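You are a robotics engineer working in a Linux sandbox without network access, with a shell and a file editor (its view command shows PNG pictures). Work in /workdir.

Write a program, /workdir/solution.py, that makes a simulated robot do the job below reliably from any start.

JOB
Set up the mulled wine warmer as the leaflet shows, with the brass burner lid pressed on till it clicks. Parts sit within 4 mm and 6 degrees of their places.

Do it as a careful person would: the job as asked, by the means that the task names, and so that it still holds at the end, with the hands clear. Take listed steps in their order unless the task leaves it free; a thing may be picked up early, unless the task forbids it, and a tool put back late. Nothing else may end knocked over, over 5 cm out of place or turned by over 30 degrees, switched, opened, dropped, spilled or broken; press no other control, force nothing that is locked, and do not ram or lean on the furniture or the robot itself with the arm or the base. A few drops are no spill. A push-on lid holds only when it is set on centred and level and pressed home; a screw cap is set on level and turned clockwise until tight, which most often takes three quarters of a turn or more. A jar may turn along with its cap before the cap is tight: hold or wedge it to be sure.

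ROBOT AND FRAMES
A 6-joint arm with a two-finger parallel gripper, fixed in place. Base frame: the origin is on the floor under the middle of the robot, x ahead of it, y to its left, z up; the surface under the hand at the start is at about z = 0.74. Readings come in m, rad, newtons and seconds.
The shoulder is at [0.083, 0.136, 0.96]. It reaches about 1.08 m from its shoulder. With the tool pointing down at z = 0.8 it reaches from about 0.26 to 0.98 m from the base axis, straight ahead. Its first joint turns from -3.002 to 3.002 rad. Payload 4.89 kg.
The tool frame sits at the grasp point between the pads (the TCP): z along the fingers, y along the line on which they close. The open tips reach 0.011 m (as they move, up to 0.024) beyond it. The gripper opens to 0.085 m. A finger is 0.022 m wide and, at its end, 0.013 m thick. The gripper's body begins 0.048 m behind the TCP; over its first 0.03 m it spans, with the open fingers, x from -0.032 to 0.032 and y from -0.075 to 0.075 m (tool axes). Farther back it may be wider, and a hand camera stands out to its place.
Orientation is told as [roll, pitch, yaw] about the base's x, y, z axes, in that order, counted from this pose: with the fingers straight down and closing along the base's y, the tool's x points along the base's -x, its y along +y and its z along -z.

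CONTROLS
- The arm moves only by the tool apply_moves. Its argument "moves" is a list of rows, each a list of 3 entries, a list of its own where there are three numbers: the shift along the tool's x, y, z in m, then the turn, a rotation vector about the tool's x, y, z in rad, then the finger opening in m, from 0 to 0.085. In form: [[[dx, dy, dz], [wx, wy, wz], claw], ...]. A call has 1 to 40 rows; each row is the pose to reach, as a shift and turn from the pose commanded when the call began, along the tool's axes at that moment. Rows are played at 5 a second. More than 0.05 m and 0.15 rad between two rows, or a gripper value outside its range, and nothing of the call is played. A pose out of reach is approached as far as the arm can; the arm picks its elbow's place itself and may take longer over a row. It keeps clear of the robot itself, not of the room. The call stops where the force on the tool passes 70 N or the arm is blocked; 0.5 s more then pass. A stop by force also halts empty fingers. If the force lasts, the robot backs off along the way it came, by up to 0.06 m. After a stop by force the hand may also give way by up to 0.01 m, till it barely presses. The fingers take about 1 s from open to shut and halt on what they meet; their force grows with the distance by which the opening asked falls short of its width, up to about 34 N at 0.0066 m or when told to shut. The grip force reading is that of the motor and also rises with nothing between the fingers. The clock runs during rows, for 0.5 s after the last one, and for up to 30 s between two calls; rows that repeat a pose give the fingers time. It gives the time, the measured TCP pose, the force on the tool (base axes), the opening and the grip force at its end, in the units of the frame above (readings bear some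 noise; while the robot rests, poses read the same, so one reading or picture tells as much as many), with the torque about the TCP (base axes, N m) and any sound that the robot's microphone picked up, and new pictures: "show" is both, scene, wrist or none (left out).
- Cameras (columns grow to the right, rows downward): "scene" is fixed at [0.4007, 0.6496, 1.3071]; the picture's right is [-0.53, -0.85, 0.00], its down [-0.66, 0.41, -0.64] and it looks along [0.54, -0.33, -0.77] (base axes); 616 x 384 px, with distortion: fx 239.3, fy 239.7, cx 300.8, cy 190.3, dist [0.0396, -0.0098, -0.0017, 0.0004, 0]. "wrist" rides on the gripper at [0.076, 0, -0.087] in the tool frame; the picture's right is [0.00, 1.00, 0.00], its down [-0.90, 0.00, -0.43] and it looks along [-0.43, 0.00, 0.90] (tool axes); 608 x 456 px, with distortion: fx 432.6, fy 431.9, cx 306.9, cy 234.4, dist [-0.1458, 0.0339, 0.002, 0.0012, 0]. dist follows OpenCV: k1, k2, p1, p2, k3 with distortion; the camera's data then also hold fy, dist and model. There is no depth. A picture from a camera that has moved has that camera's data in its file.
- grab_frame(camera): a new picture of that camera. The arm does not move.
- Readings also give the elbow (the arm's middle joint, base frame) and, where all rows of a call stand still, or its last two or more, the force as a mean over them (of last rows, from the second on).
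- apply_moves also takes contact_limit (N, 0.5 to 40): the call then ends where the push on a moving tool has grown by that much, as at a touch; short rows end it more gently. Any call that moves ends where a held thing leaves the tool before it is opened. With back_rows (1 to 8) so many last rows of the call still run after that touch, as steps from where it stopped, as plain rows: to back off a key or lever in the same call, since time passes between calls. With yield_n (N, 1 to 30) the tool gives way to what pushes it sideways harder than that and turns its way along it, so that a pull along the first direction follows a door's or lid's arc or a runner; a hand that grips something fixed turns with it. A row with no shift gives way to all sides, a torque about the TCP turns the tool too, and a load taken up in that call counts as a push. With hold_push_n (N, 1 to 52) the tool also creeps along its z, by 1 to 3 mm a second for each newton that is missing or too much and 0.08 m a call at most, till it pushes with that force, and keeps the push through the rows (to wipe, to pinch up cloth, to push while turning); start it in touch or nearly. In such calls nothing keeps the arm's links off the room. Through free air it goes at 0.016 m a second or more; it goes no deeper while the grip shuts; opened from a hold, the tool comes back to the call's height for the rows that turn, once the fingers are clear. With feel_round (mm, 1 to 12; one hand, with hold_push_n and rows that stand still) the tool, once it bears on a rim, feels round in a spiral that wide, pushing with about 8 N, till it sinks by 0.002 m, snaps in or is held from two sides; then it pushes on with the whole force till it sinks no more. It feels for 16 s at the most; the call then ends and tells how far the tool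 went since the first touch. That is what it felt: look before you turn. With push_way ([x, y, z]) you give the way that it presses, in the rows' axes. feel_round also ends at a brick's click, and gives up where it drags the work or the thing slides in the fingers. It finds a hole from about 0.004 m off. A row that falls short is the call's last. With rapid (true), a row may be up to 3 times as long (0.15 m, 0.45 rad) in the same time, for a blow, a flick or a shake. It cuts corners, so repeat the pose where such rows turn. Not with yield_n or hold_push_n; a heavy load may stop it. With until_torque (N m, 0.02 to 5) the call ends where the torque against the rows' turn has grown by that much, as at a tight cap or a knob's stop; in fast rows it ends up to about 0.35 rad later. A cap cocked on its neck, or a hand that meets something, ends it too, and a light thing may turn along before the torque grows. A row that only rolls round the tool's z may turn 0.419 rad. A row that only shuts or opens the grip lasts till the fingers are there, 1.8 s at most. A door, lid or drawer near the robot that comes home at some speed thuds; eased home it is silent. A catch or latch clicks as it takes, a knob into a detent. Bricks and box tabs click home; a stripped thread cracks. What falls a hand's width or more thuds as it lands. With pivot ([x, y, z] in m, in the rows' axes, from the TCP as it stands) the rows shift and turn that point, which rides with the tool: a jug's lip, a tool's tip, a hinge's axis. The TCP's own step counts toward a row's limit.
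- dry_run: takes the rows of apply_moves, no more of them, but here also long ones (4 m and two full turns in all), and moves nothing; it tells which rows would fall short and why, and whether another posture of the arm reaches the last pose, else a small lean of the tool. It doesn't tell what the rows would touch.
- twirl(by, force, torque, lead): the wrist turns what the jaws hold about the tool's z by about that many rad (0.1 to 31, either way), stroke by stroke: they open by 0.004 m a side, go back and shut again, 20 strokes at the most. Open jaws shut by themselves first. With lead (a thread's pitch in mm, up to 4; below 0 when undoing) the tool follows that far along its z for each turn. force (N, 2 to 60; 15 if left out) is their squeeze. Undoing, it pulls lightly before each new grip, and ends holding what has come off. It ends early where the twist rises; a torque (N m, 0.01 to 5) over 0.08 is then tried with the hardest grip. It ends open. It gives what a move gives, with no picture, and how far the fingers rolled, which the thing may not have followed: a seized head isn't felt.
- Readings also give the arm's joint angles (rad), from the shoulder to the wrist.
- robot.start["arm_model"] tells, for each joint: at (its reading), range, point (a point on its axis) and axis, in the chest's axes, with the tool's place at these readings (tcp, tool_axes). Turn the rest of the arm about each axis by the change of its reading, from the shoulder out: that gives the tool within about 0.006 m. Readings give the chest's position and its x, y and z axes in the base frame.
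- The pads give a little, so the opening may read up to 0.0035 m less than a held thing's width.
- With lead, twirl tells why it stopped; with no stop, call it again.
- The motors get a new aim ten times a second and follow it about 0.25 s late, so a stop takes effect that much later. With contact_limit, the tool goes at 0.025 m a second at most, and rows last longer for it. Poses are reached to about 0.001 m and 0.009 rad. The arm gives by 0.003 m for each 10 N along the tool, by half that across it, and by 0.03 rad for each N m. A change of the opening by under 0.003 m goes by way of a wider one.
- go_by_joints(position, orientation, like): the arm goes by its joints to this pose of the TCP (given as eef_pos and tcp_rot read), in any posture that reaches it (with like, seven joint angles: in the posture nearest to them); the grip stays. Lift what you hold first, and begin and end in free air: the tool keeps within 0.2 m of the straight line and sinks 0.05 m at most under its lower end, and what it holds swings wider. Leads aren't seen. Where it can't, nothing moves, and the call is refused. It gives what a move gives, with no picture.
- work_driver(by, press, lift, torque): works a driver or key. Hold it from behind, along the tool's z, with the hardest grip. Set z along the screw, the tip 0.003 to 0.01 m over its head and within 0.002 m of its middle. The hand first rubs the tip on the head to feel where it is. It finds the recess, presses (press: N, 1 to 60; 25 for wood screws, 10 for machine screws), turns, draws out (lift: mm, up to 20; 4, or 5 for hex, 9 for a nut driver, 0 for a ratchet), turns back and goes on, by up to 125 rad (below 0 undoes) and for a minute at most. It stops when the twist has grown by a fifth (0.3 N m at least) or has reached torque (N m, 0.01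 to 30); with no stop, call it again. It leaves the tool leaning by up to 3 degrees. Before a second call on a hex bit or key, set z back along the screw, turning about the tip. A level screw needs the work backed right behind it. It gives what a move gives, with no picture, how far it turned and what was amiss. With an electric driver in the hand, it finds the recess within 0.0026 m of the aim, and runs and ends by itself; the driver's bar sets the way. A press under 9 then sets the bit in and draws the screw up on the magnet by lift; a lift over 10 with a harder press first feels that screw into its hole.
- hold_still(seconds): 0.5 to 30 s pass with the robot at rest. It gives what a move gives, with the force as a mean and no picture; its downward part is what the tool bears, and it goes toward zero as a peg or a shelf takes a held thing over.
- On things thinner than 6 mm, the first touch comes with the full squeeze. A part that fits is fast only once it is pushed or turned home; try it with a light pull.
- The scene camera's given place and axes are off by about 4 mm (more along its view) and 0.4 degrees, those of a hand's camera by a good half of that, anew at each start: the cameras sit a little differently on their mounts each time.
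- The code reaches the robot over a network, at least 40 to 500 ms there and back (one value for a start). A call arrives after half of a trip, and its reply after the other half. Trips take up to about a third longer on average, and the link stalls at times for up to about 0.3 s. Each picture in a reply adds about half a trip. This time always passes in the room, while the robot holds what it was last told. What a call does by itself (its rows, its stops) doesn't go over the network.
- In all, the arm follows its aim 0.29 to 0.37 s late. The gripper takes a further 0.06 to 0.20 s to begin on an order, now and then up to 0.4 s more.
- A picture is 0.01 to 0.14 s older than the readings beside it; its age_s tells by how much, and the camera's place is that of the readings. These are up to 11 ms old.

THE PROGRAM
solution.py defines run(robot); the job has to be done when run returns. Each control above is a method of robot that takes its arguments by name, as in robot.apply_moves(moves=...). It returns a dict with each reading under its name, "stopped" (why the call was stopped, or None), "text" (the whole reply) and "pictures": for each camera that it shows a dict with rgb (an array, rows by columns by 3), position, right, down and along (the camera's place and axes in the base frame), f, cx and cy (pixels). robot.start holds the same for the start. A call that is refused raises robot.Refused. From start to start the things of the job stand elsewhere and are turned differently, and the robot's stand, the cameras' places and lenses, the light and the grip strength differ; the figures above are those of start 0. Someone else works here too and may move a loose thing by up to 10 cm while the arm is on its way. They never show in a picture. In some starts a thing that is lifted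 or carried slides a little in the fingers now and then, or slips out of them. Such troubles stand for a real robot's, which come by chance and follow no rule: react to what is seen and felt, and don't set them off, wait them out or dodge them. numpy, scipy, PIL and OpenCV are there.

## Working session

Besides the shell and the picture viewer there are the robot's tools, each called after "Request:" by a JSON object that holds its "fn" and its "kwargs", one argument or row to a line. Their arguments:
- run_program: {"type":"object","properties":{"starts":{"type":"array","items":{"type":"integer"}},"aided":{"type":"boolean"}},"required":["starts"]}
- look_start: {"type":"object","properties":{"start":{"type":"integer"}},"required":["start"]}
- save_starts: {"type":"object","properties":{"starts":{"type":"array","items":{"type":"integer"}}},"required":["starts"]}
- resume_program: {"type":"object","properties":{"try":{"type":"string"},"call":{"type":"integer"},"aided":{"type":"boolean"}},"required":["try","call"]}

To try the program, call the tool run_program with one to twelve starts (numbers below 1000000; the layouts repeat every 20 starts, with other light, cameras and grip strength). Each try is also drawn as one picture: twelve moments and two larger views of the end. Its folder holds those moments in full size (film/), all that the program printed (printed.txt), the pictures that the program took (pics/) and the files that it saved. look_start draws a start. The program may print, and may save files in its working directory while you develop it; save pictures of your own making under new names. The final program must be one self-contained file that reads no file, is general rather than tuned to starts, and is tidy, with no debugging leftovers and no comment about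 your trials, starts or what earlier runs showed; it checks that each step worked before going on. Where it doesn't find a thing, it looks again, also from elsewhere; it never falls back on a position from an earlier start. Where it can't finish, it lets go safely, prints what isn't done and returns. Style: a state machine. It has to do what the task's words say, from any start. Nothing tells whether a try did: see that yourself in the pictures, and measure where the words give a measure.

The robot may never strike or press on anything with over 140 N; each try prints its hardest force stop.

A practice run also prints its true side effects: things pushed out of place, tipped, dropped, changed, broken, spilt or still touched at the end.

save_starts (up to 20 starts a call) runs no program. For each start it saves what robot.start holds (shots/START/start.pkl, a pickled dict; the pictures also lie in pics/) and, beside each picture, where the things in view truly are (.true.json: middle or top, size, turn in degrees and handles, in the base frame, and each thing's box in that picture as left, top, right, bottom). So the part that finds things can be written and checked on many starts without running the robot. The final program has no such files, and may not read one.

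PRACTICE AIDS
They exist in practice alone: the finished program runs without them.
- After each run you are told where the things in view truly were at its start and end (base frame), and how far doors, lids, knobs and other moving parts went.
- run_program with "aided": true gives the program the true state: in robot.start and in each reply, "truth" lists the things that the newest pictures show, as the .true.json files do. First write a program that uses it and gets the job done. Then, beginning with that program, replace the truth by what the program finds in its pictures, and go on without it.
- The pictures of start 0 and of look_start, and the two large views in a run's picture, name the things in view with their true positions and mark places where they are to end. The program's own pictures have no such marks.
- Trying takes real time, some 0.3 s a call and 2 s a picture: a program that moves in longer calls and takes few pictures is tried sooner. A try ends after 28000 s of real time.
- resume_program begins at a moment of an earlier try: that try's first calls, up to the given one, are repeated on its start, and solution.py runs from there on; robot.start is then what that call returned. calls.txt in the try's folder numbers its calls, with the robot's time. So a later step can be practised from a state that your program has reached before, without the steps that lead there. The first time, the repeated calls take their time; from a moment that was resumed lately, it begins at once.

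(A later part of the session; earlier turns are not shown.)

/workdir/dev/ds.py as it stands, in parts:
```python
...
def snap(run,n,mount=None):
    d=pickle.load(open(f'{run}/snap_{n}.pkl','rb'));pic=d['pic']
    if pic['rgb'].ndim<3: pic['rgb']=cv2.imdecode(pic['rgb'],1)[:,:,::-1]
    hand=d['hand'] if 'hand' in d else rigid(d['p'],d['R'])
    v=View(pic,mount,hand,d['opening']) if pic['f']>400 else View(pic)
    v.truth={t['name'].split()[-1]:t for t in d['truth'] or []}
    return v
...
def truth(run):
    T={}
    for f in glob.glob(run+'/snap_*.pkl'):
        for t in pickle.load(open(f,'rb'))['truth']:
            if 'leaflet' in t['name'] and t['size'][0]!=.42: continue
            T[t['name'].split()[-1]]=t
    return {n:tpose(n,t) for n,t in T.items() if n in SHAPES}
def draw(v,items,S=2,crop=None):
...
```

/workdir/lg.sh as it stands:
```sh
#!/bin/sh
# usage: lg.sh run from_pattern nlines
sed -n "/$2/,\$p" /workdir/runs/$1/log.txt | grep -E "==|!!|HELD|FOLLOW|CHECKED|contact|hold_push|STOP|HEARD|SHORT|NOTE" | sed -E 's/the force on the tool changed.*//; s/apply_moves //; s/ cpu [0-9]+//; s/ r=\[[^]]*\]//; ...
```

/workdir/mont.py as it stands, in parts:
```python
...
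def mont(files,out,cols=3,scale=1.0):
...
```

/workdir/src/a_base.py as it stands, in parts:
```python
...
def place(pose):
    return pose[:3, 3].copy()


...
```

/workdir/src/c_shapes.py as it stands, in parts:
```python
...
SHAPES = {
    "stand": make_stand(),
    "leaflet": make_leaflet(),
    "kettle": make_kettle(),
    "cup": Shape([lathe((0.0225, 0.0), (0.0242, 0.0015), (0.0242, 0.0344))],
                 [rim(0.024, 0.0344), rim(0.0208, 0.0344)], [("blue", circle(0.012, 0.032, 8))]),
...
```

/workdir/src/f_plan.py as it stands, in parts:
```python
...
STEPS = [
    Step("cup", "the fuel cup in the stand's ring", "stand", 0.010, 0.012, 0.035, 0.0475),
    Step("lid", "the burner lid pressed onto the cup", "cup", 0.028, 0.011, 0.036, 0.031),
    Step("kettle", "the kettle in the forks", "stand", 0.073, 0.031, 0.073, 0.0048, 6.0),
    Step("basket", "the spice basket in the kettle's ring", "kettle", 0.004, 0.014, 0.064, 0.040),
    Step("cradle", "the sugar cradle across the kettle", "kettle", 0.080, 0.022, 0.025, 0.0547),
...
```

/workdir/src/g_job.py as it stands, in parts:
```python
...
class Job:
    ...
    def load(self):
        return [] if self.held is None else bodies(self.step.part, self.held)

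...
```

```bash
cd /workdir && ./lg.sh 011_start13 "== survey" 120
```

```text
== survey cup call 0
== approach cup call 15
 FOLLOW cup True [ 764.2 -372.7 740. ] yaw 11.3 tilt 0 TRUE [0.764, -0.372] foot 0.74 yaw 25 tilt 0
 FOLLOW cup True [ 764.2 -372.7 740. ] yaw 9.6 tilt 0 TRUE [0.764, -0.372] foot 0.74 yaw 25 tilt 0
== grasp cup call 19
 #20 n=14 {'contact_limit': 6} t=59.9 p=[0.765, -0.3726, 0.7743] F=[-0.5, -0.5, 0.1] op=0.0725 
 HELD cup [-0.7 -0.1 35.4] world [ 766.1 -374.7 805.1] yaw 9.5 tilt 0.7 TRUE [0.765, -0.374] foot 0.805 yaw 25 tilt 0
== carry cup call 27
 HELD cup [ 0.1 0.4 35.5] world [ 545.6 -284.9 939. ] yaw -40.6 tilt 0.3 TRUE [0.545, -0.284] foot 0.939 yaw -25 tilt 1
== seat cup call 29
 HELD cup [-0.4 0.2 35.6] world [ 546.2 -287.3 768.1] yaw -40.4 tilt 0.5 TRUE [0.546, -0.286] foot 0.768 yaw -25 tilt 0
 #37 n=9 {'contact_limit': 3.5} t=85.2 p=[0.5463, -0.287, 0.7856] F=[0.5, 0.6, 0.2] op=0.0477 STOP stopped in row 8: 
== check cup call 37
 CHECKED cup [ 546.8 -286. 750. ] yaw -40.7 tilt 0 TRUE [0.546, -0.286] foot 0.75 yaw -26 tilt 0
== approach lid call 41
 FOLLOW lid True [ 359.7 -402.2 740. ] yaw -6.7 tilt 0 TRUE [0.359, -0.402] foot 0.74 yaw -141 tilt 0
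 FOLLOW lid True [ 359.6 -402.3 740. ] yaw -4.6 tilt 0 TRUE [0.359, -0.402] foot 0.74 yaw -141 tilt 0
== grasp lid call 45
 #46 n=14 {'contact_limit': 6} t=101.3 p=[0.361, -0.4029, 0.776] F=[-0.7, -0.1, 0.0] op=0.0554 
 HELD lid [ 0.5 0. 35.9] world [ 359.8 -402.3 803.5] yaw -4.7 tilt 0.7 TRUE [0.359, -0.402] foot 0.803 yaw -141 tilt 0
== carry lid call 53
 HELD lid [ 0.2 -0.3 35.9] world [ 544.6 -284.6 939.5] yaw 64.3 tilt 0.5 TRUE [0.544, -0.284] foot 0.939 yaw -72 tilt 1
== seat lid call 55
 HELD lid [ 0.2 -0.1 35.5] world [ 546.1 -285.5 794.9] yaw 64.1 tilt 0.8 TRUE [0.546, -0.285] foot 0.794 yaw -72 tilt 1
 #63 n=8 {'contact_limit': 3.5} t=125.6 p=[0.5477, -0.2871, 0.8154] F=[0.5, 0.8, 1.4] op=0.0311 STOP stopped in row 6: 
== press lid call 63
 #64 n=15 {'hold_push_n': 45} t=129.4 p=[0.5481, -0.2873, 0.8114] F=[-4.18, 5.46, 37.83] op=0.0308 HEARD snap 
== check lid call 64
 CHECKED lid [ 547.2 -287.7 778. ] yaw 64.3 tilt 0 TRUE [0.547, -0.287] foot 0.778 yaw -70 tilt 0
== approach kettle call 68
 FOLLOW kettle True [1011.6 -195.7 740. ] yaw -32.1 tilt 0 TRUE [1.011, -0.195] foot 0.74 yaw -32 tilt 0
 FOLLOW kettle True [1011.6 -195.7 740. ] yaw -32.1 tilt 0 TRUE [1.011, -0.195] foot 0.74 yaw -32 tilt 0
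== grasp kettle call 72
 #73 n=14 {'contact_limit': 6} t=152.2 p=[0.9794, -0.2489, 0.8151] F=[-0.2, 0.6, -0.3] op=0.0284 
 HELD kettle [18.6 55.3 70.8] world [ 995.2 -190.8 804.2] yaw -31.7 tilt 3 TRUE [0.996, -0.189] foot 0.801 yaw -35 tilt 1
== carry kettle call 80
 HELD kettle [19. 55.8 70.7] world [ 547.2 -286.7 937.2] yaw -41 tilt 0.2 TRUE [0.547, -0.288] foot 0.931 yaw -44 tilt 3
!! TROUBLE The stand isn't where it was
== refind_stand kettle call 82
== carry kettle call 84
 HELD kettle [19.5 55.8 71. ] world [ 545.4 -290.3 941.1] yaw -40.3 tilt 1.2 TRUE [0.546, -0.292] foot 0.935 yaw -44 tilt 3
!! TROUBLE The stand isn't where it was
== refind_stand kettle call 86
== carry kettle call 88
 HELD kettle [18.9 55.7 70.6] world [ 547.1 -288.8 937.9] yaw -40.7 tilt 0.1 TRUE [0.547, -0.29] foot 0.932 yaw -45 tilt 3
!! TROUBLE The stand isn't where it was
== refind_stand kettle call 90
== carry kettle call 92
 HELD kettle [18.7 56.8 72.4] world [ 549.1 -288.6 936.9] yaw -41.5 tilt 2 TRUE [0.548, -0.29] foot 0.933 yaw -45 tilt 2
!! TROUBLE The stand isn't where it was
== refind_stand kettle call 94
== carry kettle call 96
 HELD kettle [18.3 56.9 72.2] world [ 545.4 -288.9 939.3] yaw -41.4 tilt 0.2 TRUE [0.546, -0.289] foot 0.938 yaw -44 tilt 0
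!! TROUBLE The stand isn't where it was
== refind_stand kettle call 98
== carry kettle call 100
 HELD kettle [18.3 56.8 72.4] world [ 547.1 -289.1 936.1] yaw -41.6 tilt 0.4 TRUE [0.548, -0.289] foot 0.934 yaw -44 tilt 0
!! TROUBLE The stand isn't where it was
== refind_stand kettle call 102
== carry kettle call 104
 HELD kettle [18.4 57. 72.4] world [ 546. -289.6 940.6] yaw -40.6 tilt 0.3 TRUE [0.546, -0.29] foot 0.939 yaw -43 tilt 0
!! TROUBLE The stand isn't where it was
== refind_stand kettle call 106
== carry kettle call 108
 HELD kettle [18.1 56.9 72.3] world [ 545.3 -288.8 938.1] yaw -41.2 tilt 0.3 TRUE [0.546, -0.289] foot 0.937 yaw -43 tilt 0
!! TROUBLE The stand isn't where it was
== refind_stand kettle call 110
== carry kettle call 112
 HELD kettle [18.3 56.7 72.5] world [ 547.1 -290.1 937.1] yaw -41 tilt 0.3 TRUE [0.548, -0.29] foot 0.936 yaw -43 tilt 0
!! TROUBLE The stand isn't where it was
== give_up kettle call 114
```

View /workdir/start0/pics/000_scene.png

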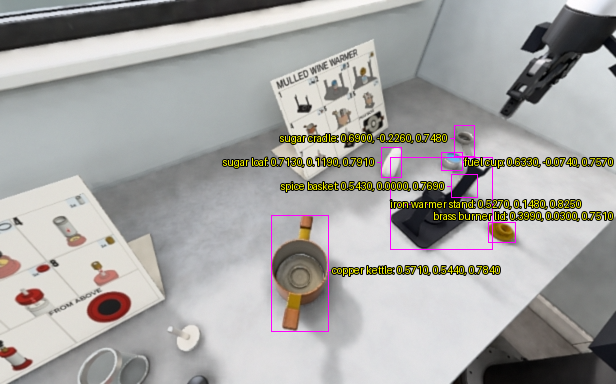

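```bash
cd /workdir && sed -n "/== carry kettle call 80/,/== carry kettle call 84/p" runs/011_start13/log.txt | grep -v "settle kettle" | cut -c1-200; cat mont.py; ls runs/011_start13 | head -80 | tr '\n' ' '
cat > dev/v3.py <<'E'
exec(open('/workdir/dev/ds.py').read())
# usage: v3.py run call [call...]  : draws held part and stack
run='/workdir/runs/'+sys.argv[1]; ims=[]
for c in sys.argv[2:]:
    d=pickle.load(open(f'{run}/snap_{int(c):03d}.pkl','rb')); v=snap(run,f'{int(c):03d}',d['mount'])
    items=[]
    part=STEPS[min(5,len(d['built']))].part
    if d['held'] is not None: items.append((SHAPES[part],v.hand@d['held']))
    base='kettle' if 'kettle' in d['built'] else 'stand'
    if base in d['poses']: items.append((SHAPES[base],d['poses'][base]))
    ims.append(draw(v,items,1.5))
cv2.imwrite('/workdir/pics/v3.png',np.vstack([np.hstack(ims[i:i+2]+[ims[0]*0]*(2-len(ims[i:i+2]))) for i in range(0,len(ims),2)]) if len(ims)>1 else ims[0])
E
python3 dev/v3.py 011_start13 80 82
```

```text
== carry kettle call 80 cpu 41
   #81 apply_moves n=22  t=172.7 p=[0.5069, -0.3301, 1.0077] r=[0.049, -0.281, -0.74] F=[0.5, -0.7, -4.0] op=0.0055   
   #82 look
   HELD kettle [19.  55.8 70.7] world [ 547.2 -286.7  937.2] yaw -41.0 tilt 0.2  TRUE [0.547, -0.288] foot 0.931 yaw -44.0 tilt 3
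      settle stand 1 0.49 [ 546.4 -286.1  740. ] yaw -40.8 tilt 0.0
!! TROUBLE The stand isn't where it was
== refind_stand kettle call 82 cpu 48
   #83 apply_moves n=9  t=182.5 p=[0.5318, -0.2799, 1.1606] r=[-0.002, 0.0, -0.485] F=[0.0, 0.4, -3.7] op=0.0055   
   #84 look
      settle stand 1 0.99 [ 546.9 -286.8  740. ] yaw -40.7 tilt 0.0
== carry kettle call 84 cpu 49
import cv2,numpy as np,sys
def mont(files,out,cols=3,scale=1.0):
    ims=[cv2.imread(f) if isinstance(f,str) else f for f in files]
    h=max(i.shape[0] for i in ims);w=max(i.shape[1] for i in ims)
    rows=(len(ims)+cols-1)//cols
    M=np.zeros((rows*h,cols*w,3),np.uint8)
    for k,i in enumerate(ims):
        M[k//cols*h:k//cols*h+i.shape[0],k%cols*w:k%cols*w+i.shape[1]]=i
    if scale!=1: M=cv2.resize(M,None,fx=scale,fy=scale,interpolation=cv2.INTER_AREA if scale<1 else cv2.INTER_CUBIC)
    cv2.imwrite(out,M)
if __name__=='__main__':
    mont(sys.argv[4:],sys.argv[1],int(sys.argv[2]),float(sys.argv[3]))
calls.txt film film.png log.txt pics printed.txt snap_003.pkl snap_005.pkl snap_007.pkl snap_009.pkl snap_011.pkl snap_013.pkl snap_015.pkl snap_017.pkl snap_019.pkl snap_027.pkl snap_029.pkl snap_031.pkl snap_041.pkl snap_043.pkl snap_045.pkl snap_053.pkl snap_055.pkl snap_057.pkl snap_068.pkl snap_070.pkl snap_072.pkl snap_080.pkl snap_082.pkl snap_084.pkl snap_086.pkl snap_088.pkl snap_090.pkl snap_092.pkl snap_094.pkl snap_096.pkl snap_098.pkl snap_100.pkl snap_102.pkl snap_104.pkl snap_106.pkl snap_108.pkl snap_110.pkl snap_112.pkl snap_114.pkl solution.py 
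```

View /workdir/pics/v3.png

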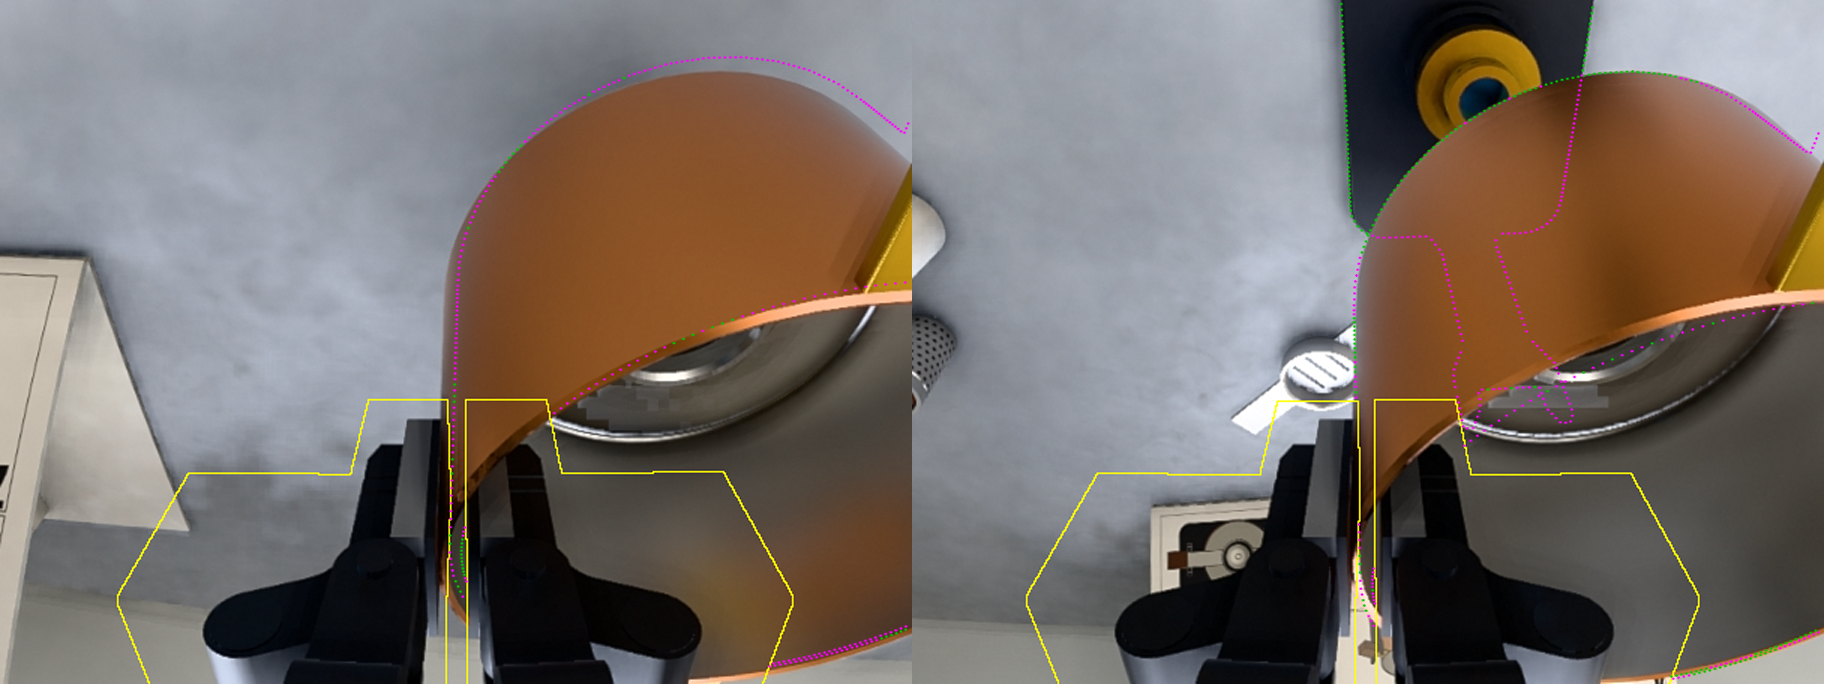

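```bash
cd /workdir && ./lg.sh 011_start14 "== approach lid" 62
```

```text
== approach lid call 35
 FOLLOW lid True [ 555.5 -805.6 740. ] yaw -0.4 tilt 0 TRUE [0.556, -0.805] foot 0.74 yaw 24 tilt 0
 FOLLOW lid True [ 555.4 -805.2 740. ] yaw 0.3 tilt 0 TRUE [0.556, -0.805] foot 0.74 yaw 24 tilt 0
== grasp lid call 39
 #40 n=14 {'contact_limit': 6} t=93.2 p=[0.5531, -0.8055, 0.7802] F=[0.3, 0.5, -0.5] op=0.0553 
 HELD lid [11. -0.7 37.2] world [ 536.2 -800.9 802. ] yaw 0.3 tilt 1.1 TRUE [0.536, -0.8] foot 0.802 yaw 24 tilt 0
== carry lid call 45
== put_down lid call 45
 HELD lid [10.2 -0. 37.6] world [ 321.5 -596. 791.2] yaw -120.3 tilt 0.5 TRUE [0.322, -0.595] foot 0.79 yaw -96 tilt 1
 #50 n=9 {'contact_limit': 3.5} t=110.4 p=[0.3247, -0.5923, 0.7793] F=[0.9, -0.4, 0.5] op=0.0315 STOP stopped in row 9: 
!! TROUBLE The lid needs a better hold
== approach lid call 52
 FOLLOW lid True [ 324.6 -593.1 740. ] yaw -118.1 tilt 0 TRUE [0.325, -0.592] foot 0.74 yaw -96 tilt 0
 FOLLOW lid True [ 324.7 -593.1 740. ] yaw -119.2 tilt 0 TRUE [0.325, -0.592] foot 0.74 yaw -96 tilt 0
== grasp lid call 56
 #57 n=14 {'contact_limit': 6} t=123.5 p=[0.3244, -0.5927, 0.775] F=[-0.3, -0.1, 0.4] op=0.0555 
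 #63 n=6 t=132.4 p=[0.3243, -0.5928, 0.8417] F=[-0.6, -0.1, -1.0] op=0 STOP stopped in row 6: the held thing left the tool; the commanded pose is now the measured one 
!! TROUBLE The lid slipped out of the fingers
== recover lid call 63
== search lid call 63
== approach lid call 66
 FOLLOW lid True [ 297.1 -600.8 740. ] yaw -3.8 tilt 0 TRUE [0.297, -0.6] foot 0.74 yaw -85 tilt 0
 FOLLOW lid True [ 297.2 -600.6 740. ] yaw -2.7 tilt 0 TRUE [0.297, -0.6] foot 0.74 yaw -85 tilt 0
== grasp lid call 70
 #71 n=14 {'contact_limit': 6} t=146.3 p=[0.2975, -0.6003, 0.7763] F=[-0.4, -0.1, -0.7] op=0.0552 
 HELD lid [-0. -0.4 36.6] world [ 296.8 -599.9 805.4] yaw -2.7 tilt 0.6 TRUE [0.297, -0.599] foot 0.805 yaw -85 tilt 0
== carry lid call 74
 HELD lid [ 0.7 -0.6 36.1] world [ 469.2 -341.8 940.7] yaw 73.1 tilt 0.3 TRUE [0.47, -0.341] foot 0.94 yaw -9 tilt 0
== seat lid call 76
 HELD lid [ 0.9 -0.8 35.7] world [ 468.3 -342.5 794.2] yaw 73.6 tilt 1 TRUE [0.469, -0.342] foot 0.793 yaw -9 tilt 1
 #84 n=8 {'contact_limit': 3.5} t=165.5 p=[0.4721, -0.3428, 0.8159] F=[-0.1, -0.6, 0.0] op=0.0317 STOP stopped in row 6: 
== press lid call 84
 #85 n=15 {'hold_push_n': 45} t=169.3 p=[0.4722, -0.3432, 0.8113] F=[-5.23, 7.27, 37.81] op=0.0317 HEARD snap 
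== check lid call 85
 CHECKED lid [ 470.3 -343.9 778. ] yaw 72.4 tilt 0 TRUE [0.471, -0.343] foot 0.778 yaw -11 tilt 0
== approach kettle call 89
 FOLLOW kettle True [ 690. -205.3 740. ] yaw -35.5 tilt 0 TRUE [0.69, -0.204] foot 0.74 yaw 145 tilt 0
 FOLLOW kettle True [ 689.9 -205. 740. ] yaw -35.5 tilt 0 TRUE [0.69, -0.204] foot 0.74 yaw 145 tilt 0
== grasp kettle call 93
 #94 n=14 {'contact_limit': 6} t=189.8 p=[0.655, -0.252, 0.8128] F=[-0.4, 0.1, -0.3] op=0.0287 
 HELD kettle [ 0.5 56.8 76.5] world [ 688.3 -206.9 800.8] yaw -36.4 tilt 1.9 TRUE [0.689, -0.207] foot 0.801 yaw 144 tilt 2
== carry kettle call 99
 HELD kettle [ 0.1 56.8 79.6] world [ 470. -341. 936.3] yaw -48 tilt 0.5 TRUE [0.469, -0.342] foot 0.941 yaw 134 tilt 0
== seat kettle call 101
 HELD kettle [ 0.9 56.8 78.3] world [ 467.1 -339.8 851.3] yaw -45.7 tilt 1.6 TRUE [0.467, -0.341] foot 0.854 yaw 135 tilt 1
 #109 n=16 {'contact_limit': 6.0} t=228.8 p=[0.4286, -0.3833, 0.8853] F=[0.2, 0.0, -3.3] op=0.0051 STOP stopped in row 16: 
== check kettle call 109
 CHECKED kettle [ 469.6 -344. 813. ] yaw -46.6 tilt 0 TRUE [0.47, -0.343] foot 0.813 yaw 134 tilt 0
== approach basket call 113
 FOLLOW basket True [ 431.3 -704.2 740. ] yaw -5.2 tilt 0 TRUE [0.432, -0.704] foot 0.74 yaw 139 tilt 0
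 FOLLOW basket True [ 431.3 -704.2 740. ] yaw -3.8 tilt 0 TRUE [0.432, -0.704] foot 0.74 yaw 139 tilt 0
== grasp basket call 117
 #118 n=14 {'contact_limit': 6} t=247.5 p=[0.4323, -0.7038, 0.8042] F=[-0.4, 0.1, 0.9] op=0.064 
 HELD basket [ 1.1 -0.5 62.5] world [ 427.9 -704.6 807.3] yaw -3.8 tilt 0.6 TRUE [0.429, -0.704] foot 0.806 yaw 139 tilt 0
== carry basket call 123
 HELD basket [ 2.1 -0.5 62.2] world [ 465.9 -343.1 939.7] yaw -39.3 tilt 0.4 TRUE [0.467, -0.344] foot 0.937 yaw 108 tilt 1
== seat basket call 125
 HELD basket [ 1.3 -0.3 62.6] world [ 469.4 -344.4 837. ] yaw -39.4 tilt 0.6 TRUE [0.47, -0.345] foot 0.835 yaw 108 tilt 1
 #132 n=10 {'contact_limit': 3.5} t=270 p=[0.4701, -0.3444, 0.8858] F=[-0.3, -0.7, -0.5] op=0.0397 STOP stopped in row 6: 
!! TROUBLE The basket didn't go into its seat
== carry basket call 133
 HELD basket [ 1.6 -0.4 62.6] world [ 470.1 -343.1 940.5] yaw -39 tilt 0.1 TRUE [0.471, -0.344] foot 0.938 yaw 109 tilt 1
```

```bash
cd /workdir && ./lg.sh 011_start14 "== seat basket call 125" 75 | grep -v "== carry\|== refind"; echo; sed -n "/== seat basket call 125/,/== carry basket call 133/p" runs/011_start14/log.txt | cut -c1-260; grep -h "SHORT" runs/011_start0/log.txt | head -3 | cut -c1-700
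```

```text
== seat basket call 125
 HELD basket [ 1.3 -0.3 62.6] world [ 469.4 -344.4 837. ] yaw -39.4 tilt 0.6 TRUE [0.47, -0.345] foot 0.835 yaw 108 tilt 1
 #132 n=10 {'contact_limit': 3.5} t=270 p=[0.4701, -0.3444, 0.8858] F=[-0.3, -0.7, -0.5] op=0.0397 STOP stopped in row 6: 
!! TROUBLE The basket didn't go into its seat
 HELD basket [ 1.6 -0.4 62.6] world [ 470.1 -343.1 940.5] yaw -39 tilt 0.1 TRUE [0.471, -0.344] foot 0.938 yaw 109 tilt 1
== seat basket call 135
 HELD basket [ 1.4 -0.7 62.5] world [ 469.1 -343.7 839.2] yaw -39 tilt 0 TRUE [0.47, -0.344] foot 0.837 yaw 109 tilt 1
 #143 n=10 {'contact_limit': 3.5} t=283.1 p=[0.4704, -0.3442, 0.8859] F=[0.1, 0.6, -1.0] op=0.0397 STOP stopped in row 6: 
!! TROUBLE The basket didn't go into its seat
 HELD basket [ 1.4 -0.5 62.6] world [ 467.8 -342.4 941.9] yaw -39 tilt 0.1 TRUE [0.469, -0.343] foot 0.94 yaw 109 tilt 1
== seat basket call 146
 HELD basket [ 1.6 -0.4 62.8] world [ 469.2 -342.2 838.4] yaw -39.1 tilt 0.4 TRUE [0.47, -0.343] foot 0.836 yaw 109 tilt 1
 #151 n=10 {'contact_limit': 3.5} t=296.6 p=[0.4703, -0.344, 0.8859] F=[-0.1, 0.3, -0.3] op=0.0397 STOP stopped in row 5: 
!! TROUBLE The basket didn't go into its seat
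 HELD basket [ 1.4 -0.5 62.9] world [ 471.1 -344.9 939.5] yaw -39 tilt 0.1 TRUE [0.472, -0.346] foot 0.938 yaw 109 tilt 1
== seat basket call 154
 HELD basket [ 1.3 -0.4 63.1] world [ 470.1 -343.6 839.5] yaw -39.1 tilt 0.1 TRUE [0.471, -0.344] foot 0.838 yaw 113 tilt 1
 #159 n=10 {'contact_limit': 3.5} t=310.6 p=[0.4698, -0.3445, 0.8815] F=[0.4, 0.1, 0.8] op=0.0397 STOP stopped in row 8: 
== check basket call 159
 CHECKED basket [ 469.5 -345.4 817. ] yaw -39.1 tilt 0 TRUE [0.47, -0.345] foot 0.817 yaw 113 tilt 0
== approach cradle call 163
 FOLLOW cradle True [ 449.1 -566.7 740. ] yaw -31.4 tilt 0 TRUE [0.449, -0.566] foot 0.74 yaw -31 tilt 0
 FOLLOW cradle True [ 449. -566.6 740. ] yaw -31.3 tilt 0 TRUE [0.449, -0.566] foot 0.74 yaw -31 tilt 0
== grasp cradle call 167
 #168 n=14 {'contact_limit': 6} t=329 p=[0.4475, -0.5675, 0.7649] F=[0.1, -0.2, 0.3] op=0.0792 
 HELD cradle [ 1.4 -0.5 24.5] world [ 448.2 -565.6 806.5] yaw -31.4 tilt 0.7 TRUE [0.449, -0.566] foot 0.805 yaw -31 tilt 0
 HELD cradle [ 1.7 -0.6 23.8] world [ 469.6 -343.8 982. ] yaw -47 tilt 0.5 TRUE [0.471, -0.344] foot 0.98 yaw -47 tilt 1
!! TROUBLE The stand isn't where it was
 HELD cradle [ 1.6 -0.4 23.8] world [ 475.9 -345.3 981.6] yaw -51.2 tilt 0.3 TRUE [0.477, -0.346] foot 0.979 yaw -51 tilt 1
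!! TROUBLE The stand isn't where it was
 HELD cradle [ 1.4 -0.5 23.7] world [ 470.3 -341.6 984.2] yaw -51.3 tilt 0.2 TRUE [0.471, -0.342] foot 0.981 yaw -51 tilt 1
== seat cradle call 185
 HELD cradle [ 1.5 -0.3 23.9] world [ 470.9 -343.2 922. ] yaw -51.3 tilt 0.2 TRUE [0.472, -0.344] foot 0.919 yaw -51 tilt 1
 #193 n=13 {'contact_limit': 3.5} t=366.4 p=[0.4711, -0.344, 0.9353] F=[-0.6, 0.1, -0.1] op=0.0546 STOP stopped in row 5: 
!! TROUBLE The cradle didn't go into its seat
 HELD cradle [ 1.3 -0.8 23.7] world [ 469.5 -343.4 983.4] yaw -51.4 tilt 0.7 TRUE [0.471, -0.343] foot 0.981 yaw -51 tilt 1
== seat cradle call 196
 HELD cradle [ 1.5 -0.8 23.9] world [ 469.8 -344. 919.7] yaw -51.3 tilt 0.2 TRUE [0.471, -0.344] foot 0.917 yaw -51 tilt 1
 #204 n=13 {'contact_limit': 3.5} t=378.8 p=[0.472, -0.3449, 0.9353] F=[0.1, -1.3, 0.5] op=0.0546 STOP stopped in row 5: 
!! TROUBLE The cradle didn't go into its seat
 HELD cradle [ 1.7 -0.7 24. ] world [ 471.3 -343.4 981.7] yaw -50.9 tilt 0.8 TRUE [0.472, -0.344] foot 0.98 yaw -51 tilt 0
== seat cradle call 207
 HELD cradle [ 1.7 -0.4 23.7] world [ 470.4 -343.9 919.3] yaw -50.9 tilt 0.1 TRUE [0.471, -0.344] foot 0.916 yaw -51 tilt 1
 #215 n=13 {'contact_limit': 3.5} t=391.1 p=[0.4718, -0.3436, 0.9353] F=[0.5, 0.6, -0.8] op=0.0546 STOP stopped in row 4: 
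!! TROUBLE The cradle didn't go into its seat
 HELD cradle [ 1.4 -0.6 24.3] world [ 470.3 -344.4 982.7] yaw -51.5 tilt 0.4 TRUE [0.471, -0.344] foot 0.982 yaw -51 tilt 0
!! TROUBLE The stand isn't where it was
 HELD cradle [ 1.8 -0.5 25.5] world [ 469.5 -344.3 981.7] yaw -48 tilt 0.7 TRUE [0.47, -0.344] foot 0.98 yaw -48 tilt 0
== seat cradle call 222
 HELD cradle [ 1.9 -0.5 25.8] world [ 470.8 -344. 920.2] yaw -50.1 tilt 0.2 TRUE [0.472, -0.344] foot 0.918 yaw -50 tilt 1
 #226 n=13 {'contact_limit': 3.5} t=406.4 p=[0.471, -0.3443, 0.9366] F=[-0.7, -0.7, -1.1] op=0.0546 STOP stopped in row 5: 
!! TROUBLE The cradle didn't go into its seat
 HELD cradle [ 1.6 -0.4 25.7] world [ 471.2 -343.2 983. ] yaw -49.7 tilt 0.4 TRUE [0.472, -0.343] foot 0.98 yaw -50 tilt 1
== seat cradle call 229
 HELD cradle [ 1.6 -0.7 25.6] world [ 472.3 -341.8 922.1] yaw -50.2 tilt 0.5 TRUE [0.473, -0.342] foot 0.919 yaw -50 tilt 1
 #234 n=13 {'contact_limit': 3.5} t=415.5 p=[0.4711, -0.3439, 0.9364] F=[-0.2, -1.0, -0.6] op=0.0546 STOP stopped in row 4: 
!! TROUBLE The cradle didn't go into its seat
 HELD cradle [ 1.7 -0.4 25.5] world [ 469.3 -342.1 984.7] yaw -49.8 tilt 0.3 TRUE [0.47, -0.342] foot 0.981 yaw -50 tilt 1
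!! TROUBLE The stand isn't where it was
== give_up cradle call 237

== seat basket call 125 cpu 58
   #126 apply_moves n=7  t=263.4 p=[0.4701, -0.3438, 0.8996] r=[-0.009, -0.021, -0.946] F=[0.3, -0.5, -0.5] op=0.0397   
   #127 look
      settle basket 1 0.74 [ 469.4 -344.4  837. ] yaw -39.4 tilt 0.6
   HELD basket [ 1.3 -0.3 62.6] world [ 469.4 -344.4  837. ] yaw -39.4 tilt 0.6  TRUE [0.47, -0.345] foot 0.835 yaw 108.0 tilt 1
   #128 apply_moves n=2  t=264.9 p=[0.4698, -0.3428, 0.8936] r=[-0.01, -0.012, -0.937] F=[0.1, 0.6, -0.9] op=0.0397   
   #129 apply_moves n=2  t=266.0 p=[0.4704, -0.3446, 0.8943] r=[0.0, -0.017, -0.946] F=[-0.7, 0.6, -0.2] op=0.0397   
   #130 apply_moves n=2  t=267.2 p=[0.47, -0.3443, 0.8928] r=[-0.003, -0.009, -0.946] F=[0.0, -0.6, -0.4] op=0.0397   
   #131 apply_moves n=2  t=268.3 p=[0.4701, -0.3444, 0.8933] r=[-0.002, -0.014, -0.939] F=[-0.7, 1.1, 0.1] op=0.0397   
   #132 apply_moves n=10 {'contact_limit': 3.5} t=270.0 p=[0.4701, -0.3444, 0.8858] r=[-0.002, -0.012, -0.939] F=[-0.3, -0.7, -0.5] op=0.0397 STOP stopped in row 6: the force on the tool changed by as much as was asked; the commanded pose now lies on the ro  
   #133 apply_moves n=2  t=271.2 p=[0.4715, -0.3438, 0.9004] r=[-0.002, -0.014, -0.939] F=[-0.6, 0.6, 0.4] op=0.0397   
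!! TROUBLE The basket didn't go into its seat
== carry basket call 133 cpu 58
   #115 apply_moves n=5  t=249.0 p=[0.3936, -0.0105, 0.9369] r=[0.002, -0.602, 0.227] F=[0.2, -0.8, 0.8] op=0.0645   SHORT 5, 1.2545]
   #117 apply_moves n=32 {'contact_limit': 6} t=250.2 p=[0.3936, -0.0106, 0.9369] r=[0.004, -0.6, 0.227] F=[-0.5, 0.4, 1.0] op=0.0645   SHORT 449, 1.2566]
   #118 apply_moves n=5  t=251.2 p=[0.3936, -0.0106, 0.9369] r=[0.004, -0.6, 0.227] F=[-0.9, -0.6, 0.4] op=0.0645   SHORT 9, 1.2566]
```

```bash
cd /workdir && ./lg.sh 011_start12 "== seat cup" 150 | grep -v "== carry\|== refind\|== approach\|== grasp\|FOLLOW\|contact_limit': 6}" | head -70
```

```text
== seat cup call 29
 HELD cup [-0.6 -0.2 36. ] world [596.6 261.2 768.5] yaw 78.5 tilt 0.2 TRUE [0.596, 0.261] foot 0.768 yaw 2 tilt 0
 #37 n=9 {'contact_limit': 3.5} t=86.2 p=[0.5943, 0.2595, 0.7923] F=[1.1, 0.4, 0.1] op=0.048 STOP stopped in row 5: 
!! TROUBLE The cup didn't go into its seat
 HELD cup [-0.7 -0.1 36. ] world [594.9 259.9 938.9] yaw 78 tilt 0.4 TRUE [0.595, 0.26] foot 0.939 yaw 1 tilt 1
== seat cup call 40
 HELD cup [-0.7 -0.1 36.3] world [593.7 256.6 768.1] yaw 77.9 tilt 0.4 TRUE [0.593, 0.257] foot 0.768 yaw 1 tilt 0
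 #47 n=9 {'contact_limit': 3.5} t=99.8 p=[0.5947, 0.2602, 0.7861] F=[0.7, -0.1, 1.4] op=0.048 STOP stopped in row 8: 
== check cup call 47
 CHECKED cup [595.7 260.1 750. ] yaw 74.7 tilt 0 TRUE [0.596, 0.261] foot 0.75 yaw 2 tilt 0
 HELD lid [-0.6 0.1 36.9] world [472.7 193.3 805. ] yaw -7.6 tilt 0.3 TRUE [0.473, 0.193] foot 0.805 yaw 39 tilt 0
 HELD lid [-0.8 -0. 36.7] world [596.6 260.8 939.7] yaw -56.6 tilt 0.2 TRUE [0.597, 0.261] foot 0.939 yaw -10 tilt 1
== seat lid call 65
 HELD lid [-0.7 -0.3 36.3] world [596.8 260.3 793.7] yaw -56.5 tilt 0.3 TRUE [0.597, 0.26] foot 0.793 yaw -10 tilt 1
 #71 n=8 {'contact_limit': 3.5} t=135.2 p=[0.5945, 0.2606, 0.8164] F=[0.2, -0.1, -0.2] op=0.0322 STOP stopped in row 6: 
== press lid call 71
 #72 n=15 {'hold_push_n': 45} t=138.9 p=[0.596, 0.2604, 0.8114] F=[-6.3, -1.22, 37.66] op=0.0322 HEARD snap 
== check lid call 72
 CHECKED lid [596.8 260.2 778. ] yaw -58.1 tilt 0 TRUE [0.596, 0.26] foot 0.778 yaw -9 tilt 0
 HELD kettle [ 0.9 -58.4 77.5] world [548.2 495.9 802.1] yaw 10.4 tilt 1.2 TRUE [0.549, 0.497] foot 0.804 yaw 10 tilt 1
 HELD kettle [ 0.7 -55.8 74.8] world [592.5 258.8 940.7] yaw 93.8 tilt 2.1 TRUE [0.594, 0.259] foot 0.938 yaw 93 tilt 1
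== seat kettle call 90
 HELD kettle [ 0.6 -55.4 74.9] world [595.1 258.6 848.8] yaw 93.4 tilt 0.6 TRUE [0.596, 0.26] foot 0.848 yaw 92 tilt 1
 #97 n=16 {'contact_limit': 6.0} t=197.6 p=[0.5386, 0.261, 0.9018] F=[-0.4, 0.3, -2.7] op=0.005 STOP stopped in row 9: 
!! TROUBLE The kettle didn't go into its seat
 HELD kettle [ 2.8 -55.9 74.5] world [595.6 256.8 940. ] yaw 91.4 tilt 3.1 TRUE [0.596, 0.26] foot 0.934 yaw 91 tilt 3
== seat kettle call 100
 HELD kettle [ 2.6 -55.9 74.2] world [595.8 258.7 849.4] yaw 92.4 tilt 0.5 TRUE [0.596, 0.259] foot 0.847 yaw 92 tilt 1
 #105 n=16 {'contact_limit': 6.0} t=220.9 p=[0.539, 0.2579, 0.886] F=[-0.7, -0.1, -4.5] op=0.005 STOP stopped in row 16: 
== check kettle call 105
 CHECKED kettle [596.6 260.9 813. ] yaw 93.4 tilt 0 TRUE [0.596, 0.261] foot 0.813 yaw 93 tilt 0
 HELD basket [ 2.5 0.2 63.1] world [ 645.3 -129.1 806.5] yaw -2.6 tilt 0.7 TRUE [0.647, -0.13] foot 0.805 yaw -76 tilt 0
 HELD basket [ 3.5 -0.3 62.8] world [596.1 260.7 939.2] yaw 56 tilt 0.6 TRUE [0.598, 0.262] foot 0.937 yaw -17 tilt 1
== seat basket call 123
 HELD basket [ 2.9 -0.1 63.2] world [596. 262.3 838.1] yaw 56 tilt 0.2 TRUE [0.597, 0.263] foot 0.836 yaw -17 tilt 1
 #131 n=10 {'contact_limit': 3.5} t=261.6 p=[0.5979, 0.2615, 0.8872] F=[0.5, -0.3, 0.2] op=0.0399 STOP stopped in row 5: 
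!! TROUBLE The basket didn't go into its seat
 HELD basket [ 3.7 0.1 62.5] world [596.1 258.9 941.8] yaw 56.4 tilt 0.8 TRUE [0.598, 0.261] foot 0.94 yaw -17 tilt 0
== seat basket call 134
 HELD basket [ 2.6 -0.4 63.3] world [598.9 260.1 837.7] yaw 55.8 tilt 0.7 TRUE [0.599, 0.261] foot 0.836 yaw -18 tilt 1
 #142 n=10 {'contact_limit': 3.5} t=275.3 p=[0.5977, 0.2621, 0.8816] F=[-0.2, 0.7, -0.1] op=0.0399 STOP stopped in row 8: 
== check basket call 142
 CHECKED basket [597.3 261.6 817. ] yaw 57.1 tilt 0 TRUE [0.597, 0.262] foot 0.817 yaw -18 tilt 0
!! TROUBLE The fingers didn't shut on the cradle as they should
== back_off cradle call 157
!! TROUBLE The cradle has moved
 HELD cradle [ 1.2 -0.2 24.6] world [424.4 166.6 805.7] yaw 0.8 tilt 0.9 TRUE [0.425, 0.167] foot 0.805 yaw -179 tilt 0
 HELD cradle [ 2.3 -0. 24.1] world [594.8 258.4 983.6] yaw 93.3 tilt 0.6 TRUE [0.595, 0.26] foot 0.981 yaw -87 tilt 1
!! TROUBLE The stand isn't where it was
 HELD cradle [ 2. -0.1 24. ] world [592.9 260. 982.3] yaw 93.4 tilt 0.3 TRUE [0.593, 0.261] foot 0.979 yaw -87 tilt 1
!! TROUBLE The stand isn't where it was
 HELD cradle [ 2.1 -0.1 23.8] world [594.6 261.1 984. ] yaw 93.1 tilt 0.1 TRUE [0.594, 0.263] foot 0.981 yaw -87 tilt 1
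== seat cradle call 182
 HELD cradle [ 2.3 0. 24. ] world [594.2 261. 919.4] yaw 93.1 tilt 0.1 TRUE [0.594, 0.262] foot 0.917 yaw -87 tilt 1
 #188 n=13 {'contact_limit': 3.5} t=356.3 p=[0.5948, 0.2629, 0.923] F=[0.5, 0.2, -0.5] op=0.0547 STOP stopped in row 9: 
!! TROUBLE The cradle didn't go into its seat
 HELD cradle [ 1.9 0. 24.4] world [596. 260.9 981.6] yaw 93.6 tilt 2 TRUE [0.596, 0.262] foot 0.976 yaw -87 tilt 3
!! TROUBLE The stand isn't where it was
 HELD cradle [ 1.6 -0.2 24.3] world [593.4 263.1 981.2] yaw 93.4 tilt 0.2 TRUE [0.593, 0.264] foot 0.979 yaw -87 tilt 1
== seat cradle call 195
 HELD cradle [ 1.8 -0.2 24.1] world [592.8 261.7 921. ] yaw 93.3 tilt 0.2 TRUE [0.593, 0.263] foot 0.918 yaw -87 tilt 1
 #201 n=13 {'contact_limit': 3.5} t=378.2 p=[0.5956, 0.2636, 0.9227] F=[0.1, -0.8, -0.1] op=0.0547 STOP stopped in row 9: 
!! TROUBLE The cradle didn't go into its seat
 HELD cradle [ 1.5 0.1 23.9] world [594.8 259.7 984.3] yaw 93.4 tilt 1.5 TRUE [0.595, 0.261] foot 0.979 yaw -87 tilt 3
!! TROUBLE The stand isn't where it was
 HELD cradle [ 1.5 -0.2 23.6] world [593.3 262. 982.3] yaw 93.4 tilt 0.4 TRUE [0.593, 0.263] foot 0.98 yaw -87 tilt 1
== seat cradle call 208
 HELD cradle [ 1.4 0.4 24.1] world [595.9 261.3 919.4] yaw 93.4 tilt 0.4 TRUE [0.596, 0.262] foot 0.917 yaw -87 tilt 1
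 #216 n=13 {'contact_limit': 3.5} t=403.2 p=[0.5948, 0.2632, 0.9184] F=[-0.4, 0.1, 0.9] op=0.0547 STOP stopped in row 12: 
== check cradle call 216
```

```bash
cd /workdir && cat dev/pfit.py dev/f1.py; grep -n "== grasp\|look" runs/011_start12/log.txt | tr '\n' ' ' | sed 's/[0-9]*: *//g' | cut -c1-1200
```

```text
from ds import *
from scipy.optimize import least_squares
def wtrace(view,shape,pose,spacing=4.):
    """like trace but returns linear combos of allpoints(shape)"""
    hulls=[];o=0
    for piece in shape.pieces:
        flat=view.flat(apply(pose,piece))[0]*view.focal
        order=cv2.convexHull(flat.astype(np.float32),returnPoints=False)[:,0]
        hulls.append((order+o,flat[order]));o+=len(piece)
    A=allp(shape);I=[];J=[];T=[];TG=[];C=[]
    for idx,flat in hulls:
        L=np.linalg.norm(np.roll(flat,-1,0)-flat,axis=1);e=np.cumsum(L);mk=np.arange(spacing/2,e[-1],spacing);s=np.searchsorted(e,mk)
        t=1-(e[s]-mk)/L[s];i=idx[s];j=np.roll(idx,-1)[s];P=A[i]*(1-t[:,None])+A[j]*t[:,None]
        seen=view.flat(apply(pose,P))[0]*view.focal;free=np.ones(len(P),bool)
        for _,other in hulls:
            if other is not flat:
                way=np.roll(other,-1,0)-other;way/=np.linalg.norm(way,axis=1,keepdims=True)+1e-9;to=seen[:,None]-other
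                free&=(way[:,0]*to[...,1]-way[:,1]*to[...,0]).min(1)<-.7
        tg=A[j]-A[i];tg/=np.linalg.norm(tg,axis=1,keepdims=True)
        I+=[i[free]];J+=[j[free]];T+=[t[free]];TG+=[tg[free]];C+=[np.full(free.sum(),shape.contrast)]
    for e in shape.edges:
        k=np.arange(len(e))+o;o+=len(e);I+=[k];J+=[k];T+=[0.*k];TG+=[e[:,3:6]];C+=[e[:,6]]
    I,J,T,C=map(np.concatenate,(I,J,T,C));TG=np.vstack(TG)
    P=A[I]*(1-T[:,None])+A[J]*T[:,None];px=view.project(apply(pose,P));w=view.project(apply(pose,P+1e-4*TG))-px
    n=w[:,::-1]*[1,-1]/np.linalg.norm(w,axis=1,keepdims=True)
    return I,J,T,px,n,C
def allp(s): return np.vstack(s.pieces+[e[:,:3] for e in s.edges])
def pfit(par,sd,make,items,reaches=(6,4,3,2,2),verbose=True):
    """par dict, sd dict of prior spreads (free params); make(par)->{name:Shape}; items: (view,mountkey,name,posefn(par))"""
    free=list(sd);x0=np.array([par[k] for k in free]);S=np.array([sd[k] for k in free]);x=np.zeros(len(free))
    def P(x): p=dict(par);p.update(zip(free,x0+x*S));return p
    def M(p,mk): return np.array([p[f'{mk}{i}'] for i in range(6)])
    for r in reaches:
        p=P(x);sh=make(p);obs=[]
        for v,mk,n,pf in items:
            v.mount=M(p,mk);I,J,T,px,nm,C=wtrace(v,sh[n],pf(p));s=v.index(px)[2]
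            if s.sum()<3: obs.append(None);continue
            I,J,T,px,nm,C=I[s],J[s],T[s],px[s],nm[s],C[s];o,f=v.nearest_edges(px,nm,r,C)
            obs.append((I[f],J[f],T[f,None],(px+o[:,None]*nm)[f],nm[f]))
        def res(x):
            p=P(x);A={n:allp(s) for n,s in make(p).items()};out=[]
            for (v,mk,n,pf),ob in zip(items,obs):
                if ob is None: continue
                I,J,T,q,nm=ob;out.append(((v.project(apply(pf(p),A[n][I]*(1-T)+A[n][J]*T),v.stated@nudge(M(p,mk)))-q)*nm).sum(1))
            return np.concatenate(out)
        r0=res(x);Jc=np.column_stack([(res(x+1e-3*u)-r0)/1e-3 for u in np.eye(len(x))]);d=np.zeros(len(x))
        for w in r*np.array([1,.5,.3,.25,.25,.25]):
            W=.5/(1+((r0+Jc@d)/w)**2);H=Jc.T@(Jc*W[:,None])+np.eye(len(x));d=-np.linalg.solve(H,Jc.T@(W*r0)+x)
        x+=d
    p=P(x)
    for v,mk,n,pf in items: v.mount=M(p,mk)
    e=np.sqrt(np.diag(np.linalg.inv(H)))*S
    print('median',np.median(abs(r0+Jc@d)),len(r0))
    return p,dict(zip(free,e))
def oldsnap(run,n):
    return snap('/workdir/runs/'+run,n,np.zeros(6))
from pfit import *
def mk(p):
    g=lambda k:p[k]
    c=p['cr'];L=p['L'];W=p['W'];h=p['h']
    plate=np.vstack([circle(c-b,z,24)+[x,y,0] for z,b in ((0.0,0),(h-p['bv'],0),(h,p['bv'])) for x in (c-L,L-c) for y in (c-W,W-c)])
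    xs=(p['x0'],p['x1']);pieces=[plate]
    for o in ([(p['y0'],h),(p['y1'],p['z1'])],[(p['y1'],p['z1']),(p['y2'],p['z2'])],[(p['y2'],p['z2']),(p['y3'],p['z3']),(p['y3'],p['z4'])]):
        pieces+=both_ends(np.vstack([box(xs,(-y,y),[z]) for y,z in o]))
    pr=[(p['y5'],p['z4']),(p['y3'],p['z4']),(p['y3'],p['z6']),(p['y6'],p['z6']),(p['y5'],p['z5'])]
    for s in (-1,1): pieces+=both_ends(np.vstack([box(xs,[s*y],[z]) for y,z in pr]))
    return {'stand':Shape(pieces,contrast=-1)}
p=dict(cr=.02,L=.1,W=.06,h=.01,bv=.001,x0=.078,x1=.085,y0=.025,y1=.0135,z1=.048,y2=.0135,z2=.125,y3=.0207,z3=.142,z4=.15,y5=.0133,z5=.16,y6=.017,z6=.17)
sd={k:.003 for k in p};sd.update(L=1e-4,W=1e-4,z6=1e-4,bv=.0005)
geo=list(p)
items=[]
def add(run,names,key,T):
    p.update({f'{key}m{i}':0. for i in range(6)});sd.update({f'{key}m{i}':MOUNT_SPREAD[i] for i in range(6)})
    p.update({key+'x':T[0,3],key+'y':T[1,3],key+'a':yaw_of(T)});sd.update({key+'x':.0003,key+'y':.0003,key+'a':.005})
    for n in names: items.append((oldsnap(run,n),key+'m','stand',lambda p,key=key:level([p[key+'x'],p[key+'y'],TABLE],p[key+'a'])))
T0=level([.527,.148,.74],np.radians(91))
add('005_start0',['cal%d'%i for i in range(8)],'a',T0)
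add('004_start0',['stand_'+k for k in('top','mid','side','fork')],'b',T0)
for r in RUNS[:6]:
    add(r.split('/')[-1],['cal0','cal1','pan0','pan2','pan4'],r[-2:],truth(r)['stand'])
p,e=pfit(p,sd,mk,items,(9,7,5,4,3,2,2))
print({k:(round(p[k]*1e3,2),round(e[k]*1e3,2)) for k in geo})
for key in ['a','b']+[r[-2:] for r in RUNS[:6]]: print(key,[round(p[f'{key}m{i}']*1e3,1) for i in range(6)])
sh=mk(p)['stand']
mont([draw(v,[(sh,pf(p))],2,10) for v,_,_,pf in [items[i] for i in (0,2,3,4,5,9,10,11)]],'/tmp/a.png',4)
#3 look #5 look #7 look #9 look #11 look #13 look #15 look #17 look #19 look == grasp cup call 19 cpu 29 #27 look #29 look #31 look #40 look #42 look #51 look #53 look #55 look == grasp lid call 55 cpu 32 #63 look #65 look #67 look #76 look #78 look #80 look == grasp kettle call 80 cpu 35 #88 look #90 look #92 look #100 look #102 look #109 look #111 look #113 look == grasp basket call 113 cpu 67 #121 look #123 look #125 look #134 look #136 look #146 look #148 look #150 look == grasp cradle call 150 cpu 70 #160 look #162 look #164 look == grasp cradle call 164 cpu 73 #172 look #174 look #176 look #178 look #180 look #182 look #184 look #191 look #193 look #195 look #197 look #204 look #206 look #208 look #210 look #220 look #222 look #224 look == grasp loaf call 224 cpu 87 #229 look #231 look #233 look #239 look 
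```

```bash
cd /workdir && cat > dev/v4.py <<'E'
exec(open('/workdir/dev/ds.py').read())
# in-hand pictures with the model at the pose that the grasp predicts
ims=[]
for run,c0,c,name in [('011_start12',111,119,'basket'),('011_start14',117,123,'basket'),('011_start12',0,0,'cradle'),('011_start14',167,175,'cradle')]:
    run='/workdir/runs/'+run
    fs=sorted(glob.glob(run+'/snap_*.pkl'));D=[pickle.load(open(f,'rb')) for f in fs]
    k=next(i for i,d in enumerate(D) if d['held'] is not None and STEPS[len(d['built'])].part==name)
    d=D[k];v=snap(run,fs[k][-7:-4],d['mount']);p=v.hand@d['held']
    print(name,place(d['held']).round(4),v.truth[name]['centre'],v.truth[name]['foot_top_z'],place(p).round(4))
    im=draw(v,[(SHAPES[name],p)],2);ims.append(im[:640,200:1100])
mont(ims,'/workdir/pics/v4.png',2)
E
python3 dev/v4.py
```

```text
basket [0.0007 0.0003 0.0646] [0.647, -0.13, 0.834] [0.805, 0.863] [ 0.6471 -0.1296  0.805 ]
basket [-0.0002  0.0001  0.0642] [0.429, -0.704, 0.835] [0.806, 0.864] [ 0.4293 -0.7044  0.8056]
cradle [ 0.0009 -0.      0.0252] [0.425, 0.167, 0.813] [0.805, 0.822] [0.4247 0.1667 0.8051]
cradle [ 0.0006 -0.      0.0253] [0.449, -0.566, 0.814] [0.805, 0.823] [ 0.4491 -0.5656  0.8057]
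```

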